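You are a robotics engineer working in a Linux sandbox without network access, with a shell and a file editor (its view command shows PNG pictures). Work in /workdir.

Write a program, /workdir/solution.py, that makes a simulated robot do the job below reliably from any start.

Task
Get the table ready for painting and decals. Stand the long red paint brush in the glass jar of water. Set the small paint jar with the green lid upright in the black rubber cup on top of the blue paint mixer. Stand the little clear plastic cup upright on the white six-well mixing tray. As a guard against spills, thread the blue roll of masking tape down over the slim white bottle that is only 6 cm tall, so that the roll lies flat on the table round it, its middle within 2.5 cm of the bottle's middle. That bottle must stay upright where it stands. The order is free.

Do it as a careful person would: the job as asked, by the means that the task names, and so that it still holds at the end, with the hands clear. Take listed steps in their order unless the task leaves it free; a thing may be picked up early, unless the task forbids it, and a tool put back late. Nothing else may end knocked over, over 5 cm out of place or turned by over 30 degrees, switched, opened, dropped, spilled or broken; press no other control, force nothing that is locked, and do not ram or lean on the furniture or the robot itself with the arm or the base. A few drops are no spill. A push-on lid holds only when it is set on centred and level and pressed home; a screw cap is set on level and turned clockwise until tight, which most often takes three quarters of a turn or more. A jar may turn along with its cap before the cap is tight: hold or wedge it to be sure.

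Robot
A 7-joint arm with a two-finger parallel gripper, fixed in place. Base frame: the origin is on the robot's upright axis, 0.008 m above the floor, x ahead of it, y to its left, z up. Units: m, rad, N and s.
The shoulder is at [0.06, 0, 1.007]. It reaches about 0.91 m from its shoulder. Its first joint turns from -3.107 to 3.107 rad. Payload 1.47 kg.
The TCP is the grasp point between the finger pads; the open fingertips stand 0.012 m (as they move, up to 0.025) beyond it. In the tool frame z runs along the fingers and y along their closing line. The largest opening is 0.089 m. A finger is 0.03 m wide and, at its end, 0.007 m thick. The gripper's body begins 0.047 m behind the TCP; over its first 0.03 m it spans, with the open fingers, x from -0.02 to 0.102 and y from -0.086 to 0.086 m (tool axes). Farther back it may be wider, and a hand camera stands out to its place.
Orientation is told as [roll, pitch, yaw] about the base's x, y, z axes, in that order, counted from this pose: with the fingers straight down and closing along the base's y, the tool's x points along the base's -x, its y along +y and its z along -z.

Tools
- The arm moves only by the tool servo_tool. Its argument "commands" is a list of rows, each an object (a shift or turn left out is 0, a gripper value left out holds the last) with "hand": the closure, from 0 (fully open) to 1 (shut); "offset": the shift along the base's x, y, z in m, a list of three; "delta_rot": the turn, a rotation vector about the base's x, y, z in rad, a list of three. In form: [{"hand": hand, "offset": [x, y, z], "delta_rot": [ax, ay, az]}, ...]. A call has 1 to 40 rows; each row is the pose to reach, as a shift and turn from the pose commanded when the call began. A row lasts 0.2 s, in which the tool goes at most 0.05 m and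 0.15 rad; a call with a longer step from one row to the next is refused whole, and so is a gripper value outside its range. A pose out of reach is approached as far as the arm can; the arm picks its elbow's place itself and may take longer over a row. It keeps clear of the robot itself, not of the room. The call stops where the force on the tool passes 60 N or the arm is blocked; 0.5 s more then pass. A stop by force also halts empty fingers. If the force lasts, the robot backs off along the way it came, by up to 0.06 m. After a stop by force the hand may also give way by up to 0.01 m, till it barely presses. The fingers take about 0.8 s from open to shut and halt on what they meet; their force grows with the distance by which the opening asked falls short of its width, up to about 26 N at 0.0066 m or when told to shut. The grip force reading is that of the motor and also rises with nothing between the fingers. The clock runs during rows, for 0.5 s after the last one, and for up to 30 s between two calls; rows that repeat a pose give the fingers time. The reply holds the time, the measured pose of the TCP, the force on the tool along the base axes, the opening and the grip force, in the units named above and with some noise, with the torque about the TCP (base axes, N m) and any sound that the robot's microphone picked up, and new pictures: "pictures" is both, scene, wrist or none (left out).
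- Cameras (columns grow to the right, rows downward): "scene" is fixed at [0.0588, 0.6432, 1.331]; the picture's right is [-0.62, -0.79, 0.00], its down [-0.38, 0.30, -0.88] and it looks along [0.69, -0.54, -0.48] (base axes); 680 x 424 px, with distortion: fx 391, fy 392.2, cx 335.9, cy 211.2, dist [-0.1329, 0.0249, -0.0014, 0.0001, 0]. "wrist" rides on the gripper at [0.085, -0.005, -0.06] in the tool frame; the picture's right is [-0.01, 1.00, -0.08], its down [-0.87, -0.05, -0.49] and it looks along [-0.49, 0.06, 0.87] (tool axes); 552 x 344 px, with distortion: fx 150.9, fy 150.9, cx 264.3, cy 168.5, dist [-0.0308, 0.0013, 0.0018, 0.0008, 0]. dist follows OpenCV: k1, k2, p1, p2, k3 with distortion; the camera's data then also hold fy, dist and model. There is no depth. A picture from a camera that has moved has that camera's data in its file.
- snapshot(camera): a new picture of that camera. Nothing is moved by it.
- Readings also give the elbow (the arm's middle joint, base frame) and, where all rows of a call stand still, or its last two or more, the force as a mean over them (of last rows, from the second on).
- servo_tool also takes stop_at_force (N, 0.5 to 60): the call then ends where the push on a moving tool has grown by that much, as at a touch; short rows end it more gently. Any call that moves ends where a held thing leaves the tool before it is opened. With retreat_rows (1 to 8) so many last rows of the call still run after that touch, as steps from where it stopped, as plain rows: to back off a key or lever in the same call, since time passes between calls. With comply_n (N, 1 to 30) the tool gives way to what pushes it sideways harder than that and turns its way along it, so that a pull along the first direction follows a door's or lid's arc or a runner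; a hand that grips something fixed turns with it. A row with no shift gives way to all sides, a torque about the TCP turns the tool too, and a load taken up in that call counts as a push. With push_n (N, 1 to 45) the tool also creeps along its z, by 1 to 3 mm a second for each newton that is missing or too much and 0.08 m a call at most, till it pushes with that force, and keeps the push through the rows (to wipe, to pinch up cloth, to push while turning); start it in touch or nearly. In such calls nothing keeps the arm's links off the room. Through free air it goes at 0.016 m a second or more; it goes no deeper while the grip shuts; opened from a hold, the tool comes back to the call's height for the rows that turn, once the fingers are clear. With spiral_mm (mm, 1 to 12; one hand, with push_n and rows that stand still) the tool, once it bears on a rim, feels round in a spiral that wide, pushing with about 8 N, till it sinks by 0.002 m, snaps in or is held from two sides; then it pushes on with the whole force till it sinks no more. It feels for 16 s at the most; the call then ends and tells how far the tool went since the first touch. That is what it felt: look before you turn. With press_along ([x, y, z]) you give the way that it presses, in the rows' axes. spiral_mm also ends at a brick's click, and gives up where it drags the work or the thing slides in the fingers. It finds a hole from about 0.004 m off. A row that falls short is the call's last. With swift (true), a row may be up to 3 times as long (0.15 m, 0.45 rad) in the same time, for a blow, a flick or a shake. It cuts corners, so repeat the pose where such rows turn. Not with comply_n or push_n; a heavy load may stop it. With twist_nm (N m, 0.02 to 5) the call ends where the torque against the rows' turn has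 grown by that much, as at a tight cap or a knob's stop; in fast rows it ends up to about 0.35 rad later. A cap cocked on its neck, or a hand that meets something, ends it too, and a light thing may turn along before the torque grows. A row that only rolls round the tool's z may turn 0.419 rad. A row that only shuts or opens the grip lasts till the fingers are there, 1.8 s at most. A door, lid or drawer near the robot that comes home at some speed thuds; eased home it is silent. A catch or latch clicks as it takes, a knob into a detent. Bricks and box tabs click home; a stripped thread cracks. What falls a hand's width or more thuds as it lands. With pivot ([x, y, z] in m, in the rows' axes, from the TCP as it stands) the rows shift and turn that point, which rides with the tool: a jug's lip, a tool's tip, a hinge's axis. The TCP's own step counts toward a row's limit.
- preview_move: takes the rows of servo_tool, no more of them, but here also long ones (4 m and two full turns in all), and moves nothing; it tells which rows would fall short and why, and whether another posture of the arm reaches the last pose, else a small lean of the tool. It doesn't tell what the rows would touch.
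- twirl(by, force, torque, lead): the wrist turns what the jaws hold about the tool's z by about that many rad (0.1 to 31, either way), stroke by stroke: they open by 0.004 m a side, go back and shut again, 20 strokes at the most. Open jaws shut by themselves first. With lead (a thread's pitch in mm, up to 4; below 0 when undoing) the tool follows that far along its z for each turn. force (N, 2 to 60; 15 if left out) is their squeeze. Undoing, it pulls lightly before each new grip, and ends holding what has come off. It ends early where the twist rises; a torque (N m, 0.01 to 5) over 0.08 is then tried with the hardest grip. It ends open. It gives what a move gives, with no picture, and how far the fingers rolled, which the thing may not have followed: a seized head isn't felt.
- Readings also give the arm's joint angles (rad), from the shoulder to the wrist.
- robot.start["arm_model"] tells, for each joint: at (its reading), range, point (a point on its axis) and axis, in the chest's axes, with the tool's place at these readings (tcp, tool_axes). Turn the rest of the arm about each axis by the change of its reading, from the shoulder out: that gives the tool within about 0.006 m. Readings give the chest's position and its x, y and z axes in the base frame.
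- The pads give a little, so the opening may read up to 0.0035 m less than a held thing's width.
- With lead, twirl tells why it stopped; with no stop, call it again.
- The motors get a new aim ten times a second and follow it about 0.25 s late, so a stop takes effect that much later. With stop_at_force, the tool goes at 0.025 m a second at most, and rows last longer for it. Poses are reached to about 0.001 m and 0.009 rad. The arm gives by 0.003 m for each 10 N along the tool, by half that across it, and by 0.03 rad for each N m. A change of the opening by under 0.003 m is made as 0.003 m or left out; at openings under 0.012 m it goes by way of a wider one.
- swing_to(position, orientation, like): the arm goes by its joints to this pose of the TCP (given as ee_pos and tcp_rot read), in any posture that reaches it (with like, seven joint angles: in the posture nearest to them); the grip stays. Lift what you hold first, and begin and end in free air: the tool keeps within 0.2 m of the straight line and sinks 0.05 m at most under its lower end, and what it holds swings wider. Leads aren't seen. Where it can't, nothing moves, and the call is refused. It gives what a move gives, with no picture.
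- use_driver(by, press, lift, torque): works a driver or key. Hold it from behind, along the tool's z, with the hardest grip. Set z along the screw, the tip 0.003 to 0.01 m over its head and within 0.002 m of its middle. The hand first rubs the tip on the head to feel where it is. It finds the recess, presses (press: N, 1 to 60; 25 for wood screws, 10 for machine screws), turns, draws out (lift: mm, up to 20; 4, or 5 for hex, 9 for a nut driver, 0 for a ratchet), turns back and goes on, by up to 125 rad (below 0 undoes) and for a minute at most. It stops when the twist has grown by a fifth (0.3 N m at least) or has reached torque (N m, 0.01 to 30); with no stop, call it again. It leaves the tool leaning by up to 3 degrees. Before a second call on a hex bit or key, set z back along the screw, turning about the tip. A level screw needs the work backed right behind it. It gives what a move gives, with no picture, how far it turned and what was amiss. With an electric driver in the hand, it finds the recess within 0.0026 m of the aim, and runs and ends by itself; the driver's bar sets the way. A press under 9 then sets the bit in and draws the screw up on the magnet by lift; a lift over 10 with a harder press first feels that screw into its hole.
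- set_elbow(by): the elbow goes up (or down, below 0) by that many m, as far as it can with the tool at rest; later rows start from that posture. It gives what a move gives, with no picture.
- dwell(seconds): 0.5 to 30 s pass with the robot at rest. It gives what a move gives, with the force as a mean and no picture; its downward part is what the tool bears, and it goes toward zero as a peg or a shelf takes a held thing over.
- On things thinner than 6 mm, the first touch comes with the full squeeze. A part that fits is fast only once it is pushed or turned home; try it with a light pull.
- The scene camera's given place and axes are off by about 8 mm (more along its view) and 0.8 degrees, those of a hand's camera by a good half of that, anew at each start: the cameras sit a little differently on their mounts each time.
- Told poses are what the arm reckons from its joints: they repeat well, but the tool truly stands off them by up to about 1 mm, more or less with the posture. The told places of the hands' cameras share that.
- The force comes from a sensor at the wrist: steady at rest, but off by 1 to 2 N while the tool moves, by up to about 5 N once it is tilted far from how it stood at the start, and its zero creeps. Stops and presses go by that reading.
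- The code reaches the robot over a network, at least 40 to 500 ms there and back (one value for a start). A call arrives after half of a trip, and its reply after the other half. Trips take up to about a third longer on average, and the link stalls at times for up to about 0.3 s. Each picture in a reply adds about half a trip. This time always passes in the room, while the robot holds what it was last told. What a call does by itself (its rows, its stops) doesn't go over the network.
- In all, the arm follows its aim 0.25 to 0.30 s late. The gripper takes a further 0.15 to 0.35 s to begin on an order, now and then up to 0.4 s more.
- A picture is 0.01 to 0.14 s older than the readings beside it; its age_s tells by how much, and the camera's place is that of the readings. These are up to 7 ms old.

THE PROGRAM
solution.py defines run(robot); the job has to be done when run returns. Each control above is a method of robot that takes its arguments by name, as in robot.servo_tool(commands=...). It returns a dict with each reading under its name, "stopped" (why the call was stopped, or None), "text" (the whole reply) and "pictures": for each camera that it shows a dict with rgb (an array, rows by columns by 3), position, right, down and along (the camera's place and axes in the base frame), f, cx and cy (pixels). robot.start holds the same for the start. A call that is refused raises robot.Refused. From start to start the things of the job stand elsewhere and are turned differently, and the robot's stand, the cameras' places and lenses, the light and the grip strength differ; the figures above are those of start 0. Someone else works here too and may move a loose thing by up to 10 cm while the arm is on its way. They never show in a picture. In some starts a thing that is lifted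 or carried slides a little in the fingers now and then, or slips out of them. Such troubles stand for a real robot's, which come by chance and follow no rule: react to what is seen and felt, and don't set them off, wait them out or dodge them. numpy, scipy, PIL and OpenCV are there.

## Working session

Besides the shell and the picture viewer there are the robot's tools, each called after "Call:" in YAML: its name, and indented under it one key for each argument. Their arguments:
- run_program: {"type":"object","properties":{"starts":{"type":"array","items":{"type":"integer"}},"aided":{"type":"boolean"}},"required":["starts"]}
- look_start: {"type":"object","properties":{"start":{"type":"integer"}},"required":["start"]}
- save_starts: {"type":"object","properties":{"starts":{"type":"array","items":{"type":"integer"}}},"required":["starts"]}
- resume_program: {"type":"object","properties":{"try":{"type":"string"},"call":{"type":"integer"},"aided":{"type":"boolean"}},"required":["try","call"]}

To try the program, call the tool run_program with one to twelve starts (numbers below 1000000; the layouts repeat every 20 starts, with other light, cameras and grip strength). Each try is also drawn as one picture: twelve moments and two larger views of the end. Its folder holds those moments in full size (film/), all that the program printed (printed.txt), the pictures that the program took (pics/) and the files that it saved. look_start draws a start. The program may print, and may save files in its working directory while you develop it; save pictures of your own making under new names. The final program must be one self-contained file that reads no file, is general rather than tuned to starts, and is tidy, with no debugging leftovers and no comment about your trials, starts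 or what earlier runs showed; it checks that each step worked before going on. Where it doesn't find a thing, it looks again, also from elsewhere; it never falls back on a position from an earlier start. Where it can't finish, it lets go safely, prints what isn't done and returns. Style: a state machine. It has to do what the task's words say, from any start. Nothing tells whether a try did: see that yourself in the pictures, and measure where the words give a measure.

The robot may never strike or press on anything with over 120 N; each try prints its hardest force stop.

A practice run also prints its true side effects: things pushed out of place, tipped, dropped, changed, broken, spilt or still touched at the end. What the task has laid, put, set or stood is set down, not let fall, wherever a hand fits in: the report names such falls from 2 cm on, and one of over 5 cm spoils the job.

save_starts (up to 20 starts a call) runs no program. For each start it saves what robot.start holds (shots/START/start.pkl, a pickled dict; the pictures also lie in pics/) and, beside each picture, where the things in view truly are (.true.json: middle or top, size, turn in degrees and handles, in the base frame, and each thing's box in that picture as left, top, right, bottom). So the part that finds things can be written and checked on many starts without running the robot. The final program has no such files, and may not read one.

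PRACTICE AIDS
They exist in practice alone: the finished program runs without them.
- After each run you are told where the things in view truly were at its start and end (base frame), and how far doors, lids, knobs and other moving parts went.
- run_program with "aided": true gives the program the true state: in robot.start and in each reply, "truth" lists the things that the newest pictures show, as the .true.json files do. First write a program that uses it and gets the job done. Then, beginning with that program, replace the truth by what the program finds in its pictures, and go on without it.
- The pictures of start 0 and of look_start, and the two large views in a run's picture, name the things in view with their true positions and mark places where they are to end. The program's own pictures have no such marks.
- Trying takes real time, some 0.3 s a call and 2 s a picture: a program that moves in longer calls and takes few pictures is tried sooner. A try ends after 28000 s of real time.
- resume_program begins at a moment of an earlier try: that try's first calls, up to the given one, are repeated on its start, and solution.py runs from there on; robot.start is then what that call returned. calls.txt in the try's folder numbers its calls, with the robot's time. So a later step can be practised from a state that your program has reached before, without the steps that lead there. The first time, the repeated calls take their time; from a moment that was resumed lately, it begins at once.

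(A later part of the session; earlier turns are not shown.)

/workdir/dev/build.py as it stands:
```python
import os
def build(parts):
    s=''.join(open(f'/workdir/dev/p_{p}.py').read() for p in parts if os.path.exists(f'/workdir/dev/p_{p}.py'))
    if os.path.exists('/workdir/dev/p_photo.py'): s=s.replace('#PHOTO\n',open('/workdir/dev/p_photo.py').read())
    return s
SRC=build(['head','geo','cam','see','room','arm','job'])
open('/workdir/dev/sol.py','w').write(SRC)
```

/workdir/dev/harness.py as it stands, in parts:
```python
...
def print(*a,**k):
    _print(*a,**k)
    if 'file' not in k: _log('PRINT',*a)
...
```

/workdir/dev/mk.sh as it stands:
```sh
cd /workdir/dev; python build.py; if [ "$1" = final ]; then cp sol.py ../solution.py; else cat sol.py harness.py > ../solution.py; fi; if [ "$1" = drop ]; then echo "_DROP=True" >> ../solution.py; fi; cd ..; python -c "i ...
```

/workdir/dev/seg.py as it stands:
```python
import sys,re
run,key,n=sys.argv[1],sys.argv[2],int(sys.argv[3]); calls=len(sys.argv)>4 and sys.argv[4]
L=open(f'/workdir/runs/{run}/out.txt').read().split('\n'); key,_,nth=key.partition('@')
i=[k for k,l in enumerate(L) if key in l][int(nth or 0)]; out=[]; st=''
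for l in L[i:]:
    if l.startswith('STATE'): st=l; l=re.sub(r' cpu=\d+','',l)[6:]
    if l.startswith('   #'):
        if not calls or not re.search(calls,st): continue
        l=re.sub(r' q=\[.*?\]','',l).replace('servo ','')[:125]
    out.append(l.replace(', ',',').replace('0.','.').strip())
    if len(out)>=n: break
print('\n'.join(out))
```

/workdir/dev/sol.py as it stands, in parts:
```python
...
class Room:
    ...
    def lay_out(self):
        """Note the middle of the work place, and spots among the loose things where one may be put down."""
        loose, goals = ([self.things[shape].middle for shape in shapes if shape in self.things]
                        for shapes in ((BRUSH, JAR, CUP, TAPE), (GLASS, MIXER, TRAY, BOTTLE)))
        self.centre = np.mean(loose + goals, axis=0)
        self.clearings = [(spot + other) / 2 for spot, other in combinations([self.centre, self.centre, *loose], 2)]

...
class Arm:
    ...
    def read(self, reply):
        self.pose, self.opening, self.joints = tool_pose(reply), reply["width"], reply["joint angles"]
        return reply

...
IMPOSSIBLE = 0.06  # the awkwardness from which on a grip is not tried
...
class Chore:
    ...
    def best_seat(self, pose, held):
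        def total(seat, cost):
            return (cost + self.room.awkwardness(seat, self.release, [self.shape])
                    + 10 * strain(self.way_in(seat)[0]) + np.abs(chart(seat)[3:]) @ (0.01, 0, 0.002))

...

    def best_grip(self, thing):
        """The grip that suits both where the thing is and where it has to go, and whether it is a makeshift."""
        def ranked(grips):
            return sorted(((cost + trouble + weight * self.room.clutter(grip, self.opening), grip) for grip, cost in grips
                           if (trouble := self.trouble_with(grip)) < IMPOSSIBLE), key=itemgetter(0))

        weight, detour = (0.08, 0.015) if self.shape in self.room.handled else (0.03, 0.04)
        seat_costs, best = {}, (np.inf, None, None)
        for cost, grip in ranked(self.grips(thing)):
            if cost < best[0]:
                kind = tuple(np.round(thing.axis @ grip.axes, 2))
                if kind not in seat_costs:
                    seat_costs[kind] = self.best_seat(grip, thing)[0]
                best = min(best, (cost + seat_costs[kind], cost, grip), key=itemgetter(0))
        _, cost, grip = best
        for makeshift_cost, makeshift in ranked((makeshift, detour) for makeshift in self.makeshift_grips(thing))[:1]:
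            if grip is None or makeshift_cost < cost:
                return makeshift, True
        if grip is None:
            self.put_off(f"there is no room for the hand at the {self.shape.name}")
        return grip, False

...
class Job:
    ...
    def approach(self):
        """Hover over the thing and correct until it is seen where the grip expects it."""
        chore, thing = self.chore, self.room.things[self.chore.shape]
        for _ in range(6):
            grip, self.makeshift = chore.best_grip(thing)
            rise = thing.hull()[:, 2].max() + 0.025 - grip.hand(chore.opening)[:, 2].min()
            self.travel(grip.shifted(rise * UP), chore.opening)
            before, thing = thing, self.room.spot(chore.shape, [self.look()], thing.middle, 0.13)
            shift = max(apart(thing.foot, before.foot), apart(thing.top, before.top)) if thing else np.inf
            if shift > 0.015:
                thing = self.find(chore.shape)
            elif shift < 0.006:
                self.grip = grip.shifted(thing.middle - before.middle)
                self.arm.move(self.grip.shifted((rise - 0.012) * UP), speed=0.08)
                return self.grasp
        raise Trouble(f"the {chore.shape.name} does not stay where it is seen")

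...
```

Call:
run_program:
  starts: [22,23,27,29]
  aided: true

```text
start 22: the program ran to its end; ended at 946 s after 454 calls; force stops 0; side effects: decal set tipped; seat tipped; decal set was pushed out of place; seat was pushed out of place; masking tape was dropped, not set down; brush red was dropped, not set down; picture: runs/015_start22/film.png
truly, at the start (base frame, m): paint brush middle [0.315, -0.249, 0.765], turned 80.0 degrees; rinsing jar middle [0.481, -0.598, 0.803], turned -95.0 degrees; paint jar middle [0.37, -0.401, 0.782], turned -108.0 degrees; rubber cup of the mixer top [0.361, -0.521, 0.845], turned -93.0 degrees; mixing cup middle [0.283, -0.144, 0.78], turned -140.0 degrees; six-well mixing tray middle [0.692, -0.207, 0.767], turned -90.0 degrees; masking tape middle [0.418, -0.214, 0.774], turned -93.0 degrees; white work table top [0.528, 0.131, 0.762], turned -93.0 degrees; decal solution bottle middle [0.482, -0.317, 0.792], turned -93.0 degrees; model seat middle [0.443, -0.132, 0.774], turned 84.0 degrees; front seat base middle [0.343, -0.062, 0.767], turned -31.0 degrees; model seat middle [0.465, -0.136, 0.774], turned 77.0 degrees; nipper handle middle [0.428, -0.064, 0.768], turned to -0.0 degrees (shut 0.0, open 19.0); seat painting stick middle [0.453, -0.134, 0.763], turned -9.0 degrees; bottle cap middle [0.482, -0.317, 0.82], turned -93.0 degrees; sprue nippers middle [0.418, -0.032, 0.768], turned -93.0 degrees
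truly, at the end (base frame, m): paint brush middle [0.487, -0.615, 0.836], turned 114.0 degrees; rinsing jar middle [0.481, -0.598, 0.803], turned -95.0 degrees; paint jar middle [0.36, -0.52, 0.865], turned -114.0 degrees; rubber cup of the mixer top [0.361, -0.521, 0.844], turned -93.0 degrees; mixing cup middle [0.706, -0.228, 0.79], turned 104.0 degrees; six-well mixing tray middle [0.692, -0.207, 0.767], turned -90.0 degrees; masking tape middle [0.419, -0.293, 0.774], turned -84.0 degrees; white work table top [0.528, 0.131, 0.762], turned -93.0 degrees; decal solution bottle middle [0.533, -0.327, 0.775], turned -105.0 degrees; jar lid middle [0.36, -0.52, 0.882], turned -114.0 degrees; model seat middle [0.432, -0.125, 0.774], turned 82.0 degrees; model seat middle [0.454, -0.129, 0.774], turned 75.0 degrees; mixer cup middle [0.361, -0.521, 0.843], slid to -0.0 (shut 0.0, open 0.004); seat painting stick middle [0.442, -0.126, 0.763], turned -11.0 degrees; front seat base middle [0.343, -0.062, 0.767], turned -31.0 degrees; jar lid middle [0.559, -0.202, 0.8], turned -78.0 degrees
truly, parts that move: nipper handle turns from 0 (shut) to 19 (open) degrees: -0 at the start, -0 to -0 on the way, -0 at the end; mixer cup slides from 0 (shut) to 4 (open) mm: -0 at the start, -0 to 0.2 on the way, -0 at the end; mixer switch turns from -14 (shut) to 14 (open) degrees: -14 at the start, -14 to -14 on the way, -14 at the end; desk lamp switch slides from 0 (shut) to 2 (open) mm: -0 at the start, -0 to -0 on the way, -0 at the end
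set_down: INJECTED: the held thing left the tool
choose: the arm fell short
align: INJECTED: the held thing left the tool
align: INJECTED: the held thing left the tool
approach: there is no room for the hand at the plastic cup
set_down: INJECTED: the held thing left the tool
locate: the white bottle is not to be seen
grasp: the fingers met something on the way down
approach: the plastic cup does not stay where it is seen
approach: the plastic cup does not stay where it is seen
locate: the white bottle is not to be seen
Not done: the masking tape is not round the white bottle.

start 23: the program ran to its end; ended at 721 s after 354 calls; force stops 0; side effects: brush red was dropped, not set down; picture: runs/015_start23/film.png
truly, at the start (base frame, m): paint brush middle [0.507, 0.094, 0.77], turned -28.0 degrees; rinsing jar middle [0.811, 0.102, 0.808], turned -49.0 degrees; paint jar middle [0.574, 0.141, 0.788], turned -46.0 degrees; rubber cup of the mixer top [0.678, 0.051, 0.85], turned -40.0 degrees; mixing cup middle [0.409, 0.182, 0.786], turned 67.0 degrees; six-well mixing tray middle [0.594, 0.492, 0.772], turned -147.0 degrees; masking tape middle [0.466, 0.281, 0.78], turned -40.0 degrees; white work table top [0.256, 0.575, 0.767], turned -40.0 degrees; decal solution bottle middle [0.588, 0.27, 0.798], turned -40.0 degrees; bottle cap middle [0.588, 0.27, 0.825], turned -40.0 degrees; model seat middle [0.416, 0.349, 0.78], turned 137.0 degrees; jar lid middle [0.541, 0.401, 0.805], turned -25.0 degrees; model seat middle [0.432, 0.365, 0.78], turned 130.0 degrees; model seat middle [0.449, 0.381, 0.78], turned 135.0 degrees; seat painting stick middle [0.423, 0.356, 0.768], turned 44.0 degrees; model seat middle [0.466, 0.397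, 0.78], turned 139.0 degrees
truly, at the end (base frame, m): paint brush middle [0.634, 0.158, 0.805], turned 146.0 degrees; rinsing jar middle [0.811, 0.102, 0.808], turned -49.0 degrees; paint jar middle [0.677, 0.05, 0.871], turned 157.0 degrees; rubber cup of the mixer top [0.678, 0.051, 0.85], turned -40.0 degrees; mixing cup middle [0.61, 0.503, 0.796], turned -84.0 degrees; six-well mixing tray middle [0.594, 0.492, 0.772], turned -147.0 degrees; masking tape middle [0.576, 0.283, 0.78], turned -127.0 degrees; white work table top [0.256, 0.575, 0.767], turned -40.0 degrees; decal solution bottle middle [0.588, 0.27, 0.798], turned -40.0 degrees; front seat base middle [0.3, 0.311, 0.773], turned 22.0 degrees; model seat middle [0.416, 0.349, 0.78], turned 137.0 degrees; seat painting stick middle [0.423, 0.356, 0.768], turned 44.0 degrees; model seat middle [0.432, 0.365, 0.78], turned 130.0 degrees; nipper handle middle [0.352, 0.378, 0.774], turned to -0.0 degrees (shut 0.0, open 19.0); bottle cap middle [0.588, 0.27, 0.825], turned -40.0 degrees; sprue nippers middle [0.32, 0.39, 0.774], turned -40.0 degrees
truly, parts that move: nipper handle turns from 0 (shut) to 19 (open) degrees: -0 at the start, -0 to -0 on the way, -0 at the end; mixer cup slides from 0 (shut) to 4 (open) mm: -0 at the start, -0 to 0.4 on the way, -0 at the end; mixer switch turns from -14 (shut) to 14 (open) degrees: -14 at the start, -14 to -14 on the way, -14 at the end; leaf of the pointed tweezers turns from 0 (shut) to 1 (open) degrees: -0 at the start, -0 to -0 on the way, -0 at the end
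align: INJECTED: the held thing left the tool
approach: there is no room for the hand at the paint brush
align: INJECTED: the held thing left the tool
align: INJECTED: the held thing left the tool
align: the mixing tray is not where it was
align: INJECTED: the held thing left the tool
approach: there is no room for the hand at the paint brush
Not done: the brush is not in the glass jar.

start 27: the program ran to its end; ended at 993 s after 410 calls; force stops 0; side effects: none; picture: runs/015_start27/film.png
truly, at the start (base frame, m): paint brush middle [0.466, 0.094, 0.765], turned -44.0 degrees; rinsing jar middle [0.748, 0.115, 0.803], turned -29.0 degrees; paint jar middle [0.539, 0.14, 0.782], turned -31.0 degrees; rubber cup of the mixer top [0.627, 0.06, 0.845], turned -42.0 degrees; mixing cup middle [0.46, 0.179, 0.781], turned -60.0 degrees; six-well mixing tray middle [0.568, 0.553, 0.767], turned 64.0 degrees; masking tape middle [0.423, 0.297, 0.775], turned -42.0 degrees; decal solution bottle middle [0.544, 0.282, 0.792], turned -42.0 degrees; bottle cap middle [0.544, 0.282, 0.82], turned -42.0 degrees; jar lid middle [0.539, 0.14, 0.8], turned -31.0 degrees; jar lid middle [0.502, 0.415, 0.8], turned -27.0 degrees; mixer cup middle [0.627, 0.06, 0.844], slid to -0.0 (shut 0.0, open 0.004); paint jar middle [0.502, 0.415, 0.782], turned -27.0 degrees; model seat middle [0.375, 0.367, 0.775], turned 135.0 degrees; model seat middle [0.392, 0.383, 0.775], turned 128.0 degrees; model seat middle [0.409, 0.398, 0.775], turned 133.0 degrees
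truly, at the end (base frame, m): paint brush middle [0.766, 0.114, 0.837], turned 176.0 degrees; rinsing jar middle [0.748, 0.115, 0.803], turned -29.0 degrees; paint jar middle [0.626, 0.06, 0.865], turned 15.0 degrees; rubber cup of the mixer top [0.627, 0.06, 0.845], turned -42.0 degrees; six-well mixing tray middle [0.568, 0.553, 0.767], turned 64.0 degrees; masking tape middle [0.534, 0.3, 0.775], turned -53.0 degrees; white work table top [0.223, 0.598, 0.762], turned -42.0 degrees; decal solution bottle middle [0.545, 0.283, 0.792], turned -42.0 degrees; jar lid middle [0.626, 0.06, 0.883], turned 15.0 degrees; bottle cap middle [0.545, 0.283, 0.82], turned -42.0 degrees; mixer cup middle [0.627, 0.06, 0.844], slid to -0.0 (shut 0.0, open 0.004); paint mixer middle [0.627, 0.06, 0.798], turned -42.0 degrees; model seat middle [0.375, 0.367, 0.775], turned 135.0 degrees; mixer switch middle [0.608, -0.006, 0.794], turned to -14.0 degrees (shut -14.0, open 14.0); model seat middle [0.392, 0.383, 0.775], turned 128.0 degrees; seat painting stick middle [0.382, 0.374, 0.763], turned 42.0 degrees
truly, parts that move: mixer cup slides from 0 (shut) to 4 (open) mm: -0 at the start, -0 to 0.2 on the way, -0 at the end; mixer switch turns from -14 (shut) to 14 (open) degrees: -14 at the start, -14 to -14 on the way, -14 at the end; nipper handle turns from 0 (shut) to 19 (open) degrees: -0 at the start, -0 to -0 on the way, -0 at the end; desk lamp switch slides from 0 (shut) to 2 (open) mm: -0 at the start, -0 to -0 on the way, -0 at the end; leaf of the pointed tweezers turns from 0 (shut) to 1 (open) degrees: -0 at the start, -0 to -0 on the way, -0 at the end
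align: INJECTED: the held thing left the tool
set_down: INJECTED: the held thing left the tool
align: INJECTED: the held thing left the tool
align: INJECTED: the held thing left the tool
locate: the plastic cup is not to be seen
Not done: the plastic cup is not on the mixing tray.

start 29: the program ran to its end; ended at 660 s after 290 calls; force stops 0; side effects: none; picture: runs/015_start29/film.png
truly, at the start (base frame, m): paint brush middle [0.333, 0.3, 0.763], turned -19.0 degrees; rinsing jar middle [0.558, 0.478, 0.8], turned -19.0 degrees; paint jar middle [0.376, 0.377, 0.78], turned 1.0 degrees; rubber cup of the mixer top [0.492, 0.357, 0.842], turned -5.0 degrees; mixing cup middle [0.093, 0.301, 0.778], turned -155.0 degrees; six-well mixing tray middle [0.227, 0.722, 0.764], turned -114.0 degrees; masking tape middle [0.186, 0.421, 0.771], turned -5.0 degrees; white work table top [-0.156, 0.539, 0.759], turned -5.0 degrees; decal solution bottle middle [0.291, 0.483, 0.79], turned -5.0 degrees; bottle cap middle [0.291, 0.483, 0.817], turned -5.0 degrees; front seat base middle [0.033, 0.349, 0.765], turned 57.0 degrees; nipper handle middle [0.037, 0.434, 0.766], turned to -0.0 degrees (shut 0.0, open 19.0); model seat middle [0.104, 0.475, 0.772], turned 179.0 degrees; sprue nippers middle [0.004, 0.425, 0.766], turned -5.0 degrees; model seat middle [0.106, 0.498, 0.772], turned 172.0 degrees; jar lid middle [0.177, 0.562, 0.797], turned 10.0 degrees
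truly, at the end (base frame, m): paint brush middle [0.574, 0.487, 0.834], turned -148.0 degrees; rinsing jar middle [0.558, 0.478, 0.8], turned -19.0 degrees; paint jar middle [0.491, 0.357, 0.863], turned 10.0 degrees; rubber cup of the mixer top [0.492, 0.357, 0.842], turned -5.0 degrees; mixing cup middle [0.233, 0.735, 0.788], turned -117.0 degrees; six-well mixing tray middle [0.227, 0.722, 0.764], turned -114.0 degrees; masking tape middle [0.278, 0.486, 0.771], turned 146.0 degrees; white work table top [-0.156, 0.539, 0.759], turned -5.0 degrees; decal solution bottle middle [0.292, 0.484, 0.79], turned -5.0 degrees; bottle cap middle [0.292, 0.484, 0.817], turned -5.0 degrees; jar lid middle [0.491, 0.357, 0.88], turned 10.0 degrees; mixer cup middle [0.492, 0.357, 0.841], slid to -0.0 (shut 0.0, open 0.004); paint mixer middle [0.492, 0.357, 0.796], turned -5.0 degrees; model seat middle [0.104, 0.475, 0.772], turned 179.0 degrees; mixer switch middle [0.517, 0.293, 0.791], turned to -14.0 degrees (shut -14.0, open 14.0); jar lid middle [0.177, 0.562, 0.797], turned 10.0 degrees
truly, parts that move: nipper handle turns from 0 (shut) to 19 (open) degrees: -0 at the start, -0 to -0 on the way, -0 at the end; mixer cup slides from 0 (shut) to 4 (open) mm: -0 at the start, -0 to -0 on the way, -0 at the end; mixer switch turns from -14 (shut) to 14 (open) degrees: -14 at the start, -14 to -14 on the way, -14 at the end; desk lamp switch slides from 0 (shut) to 2 (open) mm: -0 at the start, -0 to -0 on the way, -0 at the end
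align: INJECTED: the held thing left the tool
align: INJECTED: the held thing left the tool
align: INJECTED: the held thing left the tool
align: the arm fell short
align: INJECTED: the held thing left the tool
```

```bash
cd /workdir/dev; f(){ grep -B$3 -m1 "$2" ../runs/$1/out.txt | sed 's/ F=.*q=/ q=/; s/servo t=[0-9.]* //; s/, /,/g; s/cpu=.*//' | cut -c1-140; echo; }; f 015_start22 "choose: the arm fell" 5; f 015_start29 "align: the arm fell" 9; f 015_start23 "tray is not where" 22 | grep -v "#"; python - <<'E'
import json
o=None
for l in open('../runs/015_start27/log.jsonl'):
    e=json.loads(l)
    for t in e['truth']:
        if t['name']=='mixing cup' and t['centre']!=o: o=t['centre']; print(e['n'],e['tag'],o,t['tilt'])
E
grep "DROP plastic" ../runs/015_start27/out.txt; python seg.py 015_start22 'DROP plastic' 200 | grep -i "cup\|grip\|handy\|PRINT" | grep -v "^choose\|^recover\|^let_go\|weak" | cut -c1-105 | sed 's/plastic cup//; s/sc=1.00//' | head -40
```

```text
STATE let_go:paint brush 
   #41 p=[0.4911,-0.6167,0.9926] q=[-3.1,-1.5,1.6,1.7,2.4,0.6,-1.0]   
   #42 p=[0.4865,-0.6081,0.9962] q=[-3.0,-1.5,1.5,1.7,2.4,0.7,-1.0]   
STATE choose:paint brush 
   #43 p=[0.3015,-0.3449,0.9963] q=[-1.9,-1.2,1.2,2.8,2.4,0.5,-1.4]   
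PRINT choose: the arm fell short

   #190 p=[0.3283,0.3584,0.7884] q=[2.4,-1.2,-2.1,2.5,-1.1,0.1,-0.7]   
STATE lift:plastic cup 
   #191 p=[0.3283,0.3584,0.818] q=[2.3,-1.2,-1.9,2.6,-1.0,0.2,-0.7]   
   #192 p=[0.3284,0.3584,0.8181] q=[2.3,-1.2,-1.9,2.6,-1.0,0.2,-0.7] PIC  
  inspect plastic cup s=0.61 m=[0.3287,0.3734,0.8067] tilt=81 yaw=-76 sc=1.00 ERR=[4.0,1.0,1.0] ttilt=82 in tool [0.0001,0.0034,0.0185] [-0.
STATE align:plastic cup 
  seat [0.2299,0.7291,0.8042,-0.2563,-0.4582,2.5602] cost=0.020
   #193 p=[0.2064,0.4695,0.8593] q=[3.0,-0.6,-1.7,2.4,-1.4,0.6,-1.3]   
   #194 p=[0.1919,0.4823,0.8599] q=[3.1,-0.8,-1.6,2.4,-1.6,1.0,-1.4]   
PRINT align: the arm fell short

  inspect plastic cup s=0.00 m=[0.5441,0.1213,0.8149] tilt=81 yaw=146 sc=1.00 ERR=[1.0,0.0,1.0] ttilt=82 in tool [0.0015,0.0,0.0181] [-0.62,
STATE align:plastic cup 
  seat [0.6062,0.4927,0.811,0.3496,-0.5725,-2.5879] cost=0.022
  inspect plastic cup s=0.57 m=[0.6242,0.5591,0.8187] tilt=0 yaw=-106 sc=1.00 ERR=[0.0,2.0,-0.0] ttilt=1 in tool [-0.0008,0.0016,0.0199] [-0
     weak mixing tray s=0.38 m=[0.5946,0.494,0.7724] tilt=0 yaw=32 sc=1.00 ERR=[1.0,2.0,0.0] ttilt=0
  spot mixing tray None
  seat [0.6069,0.4895,0.811,0.3519,-0.5711,-2.584] cost=0.022
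  inspect plastic cup s=0.57 m=[0.6358,0.5884,0.8183] tilt=0 yaw=-106 sc=1.00 ERR=[1.0,2.0,-1.0] ttilt=1 in tool [-0.0009,0.0003,0.02] [-0.6
  spot mixing tray None
  seat [0.6057,0.4898,0.811,0.3524,-0.5708,-2.583] cost=0.022
  inspect plastic cup s=0.53 m=[0.6314,0.5572,0.8177] tilt=0 yaw=-135 sc=1.00 ERR=[1.0,1.0,-0.0] ttilt=1 in tool [-0.0011,0.0005,0.0201] [-0
     weak mixing tray s=0.23 m=[0.5941,0.4925,0.7724] tilt=0 yaw=33 sc=1.00 ERR=[0.0,0.0,0.0] ttilt=0
  spot mixing tray None
PRINT align: the mixing tray is not where it was

0  [0.46, 0.179, 0.781] 0
55 approach:paint brush [0.518, 0.213, 0.781] 0
99 locate:paint brush [0.518, 0.216, 0.781] 0
122 locate:paint brush [0.509, 0.221, 0.781] 0
141 lift:paint brush [0.508, 0.222, 0.781] 0
199 lift:plastic cup [0.509, 0.223, 0.81] 0
207 locate:plastic cup [0.536, 0.459, 0.778] 82
220 lift:plastic cup [0.536, 0.459, 0.809] 89
229 locate:plastic cup [0.448, 0.196, 0.778] 82
242 lift:plastic cup [0.447, 0.195, 0.811] 91
248 locate:plastic cup [0.446, 0.194, 0.778] 82
261 lift:plastic cup [0.446, 0.194, 0.807] 82
267 locate:masking tape [0.45, 0.196, 0.778] 82
282 locate:masking tape [0.189, -0.019, 0.065] 0
DROP plastic cup [0.522, 0.493, 0.836]
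DROP  [.531,-.186,.867]
PRINT align: INJECTED: the held thing left the tool
locate:
spot   s=.51 m=[.4756,-.1649,.7796] tilt=81 yaw=131  ERR=[-1.0,-1.0,-4.0] ttilt=50
approach:
grip [.476,-.165,.792,.0,.0,1.098] True awk=.008 clut=.15
spot   s=.41 m=[.4694,-.1669,.7796] tilt=81 yaw=151  ERR=[-8.0,-3.0,-4.0] ttilt=50
PRINT approach: there is no room for the hand at the 
grip [.407,-.259,.799,.113,-.245,.432] False awk=.000 clut=.00
PRINT set_down: INJECTED: the held thing left the tool
PRINT locate: the white bottle is not to be seen
locate:
spot   s=.41 m=[.4737,-.1551,.7796] tilt=81 yaw=-141  ERR=[-3.0,9.0,-4.0] ttilt=50
approach:
grip [.474,-.155,.792,.0,.0,-.539] True awk=.000 clut=.17
spot   s=.47 m=[.4731,-.1576,.7796] tilt=81 yaw=-142  ERR=[-4.0,6.0,-4.0] ttilt=50
grasp:
PRINT grasp: the fingers met something on the way down
locate:
spot   s=.39 m=[.4757,-.1635,.7796] tilt=81 yaw=121  ERR=[-2.0,.0,-4.0] ttilt=50
approach:
grip [.468,-.151,.791,-.562,-.703,-.674] False awk=.006 clut=.18
spot   s=.45 m=[.4748,-.1572,.7796] tilt=81 yaw=97  ERR=[-3.0,7.0,-4.0] ttilt=50
grip [.475,-.157,.792,.0,.0,.487] True awk=.000 clut=.04
spot   s=.51 m=[.4742,-.1633,.7796] tilt=81 yaw=124  ERR=[-4.0,1.0,-4.0] ttilt=50
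grip [.466,-.151,.791,-.526,-.73,-.624] False awk=.006 clut=.18
spot   s=.45 m=[.4749,-.1572,.7796] tilt=81 yaw=99  ERR=[-3.0,7.0,-4.0] ttilt=50
grip [.475,-.157,.792,.0,.0,.512] True awk=.000 clut=.11
spot   s=.50 m=[.4735,-.1634,.7796] tilt=81 yaw=125  ERR=[-5.0,1.0,-4.0] ttilt=50
grip [.465,-.152,.791,-.508,-.743,-.6] False awk=.006 clut=.25
spot   s=.52 m=[.4738,-.1604,.7808] tilt=0 yaw=0  ERR=[-4.0,4.0,-3.0] ttilt=50
spot   s=.41 m=[.4758,-.1637,.7796] tilt=81 yaw=120  ERR=[-2.0,.0,-4.0] ttilt=50
grip [.469,-.151,.791,-.574,-.693,-.692] False awk=.006 clut=.17
spot   s=.44 m=[.4782,-.157,.7796] tilt=81 yaw=98  ERR=[.0,7.0,-4.0] ttilt=50
PRINT approach: the  does not stay where it is seen
locate:
spot   s=.39 m=[.4753,-.1567,.7796] tilt=81 yaw=123  ERR=[-3.0,7.0,-4.0] ttilt=50
approach:
grip [.468,-.145,.791,-.553,-.71,-.661] False awk=.006 clut=.14
spot   s=.41 m=[.4748,-.1579,.7796] tilt=81 yaw=100  ERR=[-3.0,6.0,-4.0] ttilt=50
```

```bash
cd /workdir/dev; cat > e5.py <<'E'
from ed import *
sub('p_job','''    def best_grip(self, thing):
        """The grip that suits both where the thing is and where it has to go, and whether it is a makeshift."""
''','''    def best_grip(self, thing, detour):
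        """The grip that suits both the thing's place and its goal, and whether it is a makeshift, which costs detour."""
''','''        weight, detour = (0.08, 0.015) if self.shape in self.room.handled else (0.03, 0.04)
''','''        weight = 0.08 if self.shape in self.room.handled else 0.03
''','chore.best_grip(thing)','chore.best_grip(thing, detour)',
'''        for _ in range(6):
''','''        detour = 0.02 if chore.shape in self.room.handled and not self.makeshift else IMPOSSIBLE
        for _ in range(6):
''','(0.01, 0, 0.002)','(0.01, 0, 0.006)')
sub('p_room','[(spot + other) / 2 for spot, other in combinations([self.centre, self.centre, *loose], 2)]','[self.centre + share * (spot - self.centre) for spot, share in product(loose, (0.5, 0.7))]')
E
python e5.py; rm e5.py; sh mk.sh; for r in ../runs/01[12]_*; do python - $r <<'E'
import re,sys,numpy as np
Q=np.array([eval(m) for m in re.findall(r'q=(\[.*?\])',open(sys.argv[1]+'/out.txt').read())])
print(sys.argv[1][17:],np.abs(Q).max(0)[[1,2,4]].tolist(),end='; ')
E
done
```

```text
1350 dev/sol.py
0 [0.9, 0.5, 0.8]; 1 [1.0, 0.6, 0.8]; 12 [1.0, 0.8, 0.8]; 13 [1.0, 0.7, 0.8]; 14 [0.6, 0.3, 0.2]; 15 [0.8, 0.5, 0.7]; 19 [0.9, 0.5, 0.8]; 2 [0.8, 1.0, 0.7]; 3 [1.0, 0.4, 1.4]; 5 [1.1, 2.4, 0.9]; 7 [1.0, 0.4, 0.8]; 9 [1.1, 1.2, 0.8]; 1 [1.0, 2.8, 1.1]; 12 [1.0, 2.4, 1.5]; 14 [1.4, 2.8, 1.1]; 16 [0.8, 0.5, 1.4]; 17 [1.2, 2.5, 1.3]; 18 [1.0, 2.4, 1.3]; 21 [1.2, 2.8, 1.3]; 24 [1.4, 2.6, 1.2]; 26 [0.8, 0.8, 1.7]; 28 [1.0, 1.1, 1.2]; 30 [0.9, 2.4, 1.5]; 31 [1.3, 2.6, 1.0]; Traceback (most recent call last):
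  File "/workdir/dev/e5.py", line 1, in <module>
    from ed import *
ModuleNotFoundError: No module named 'ed'
```

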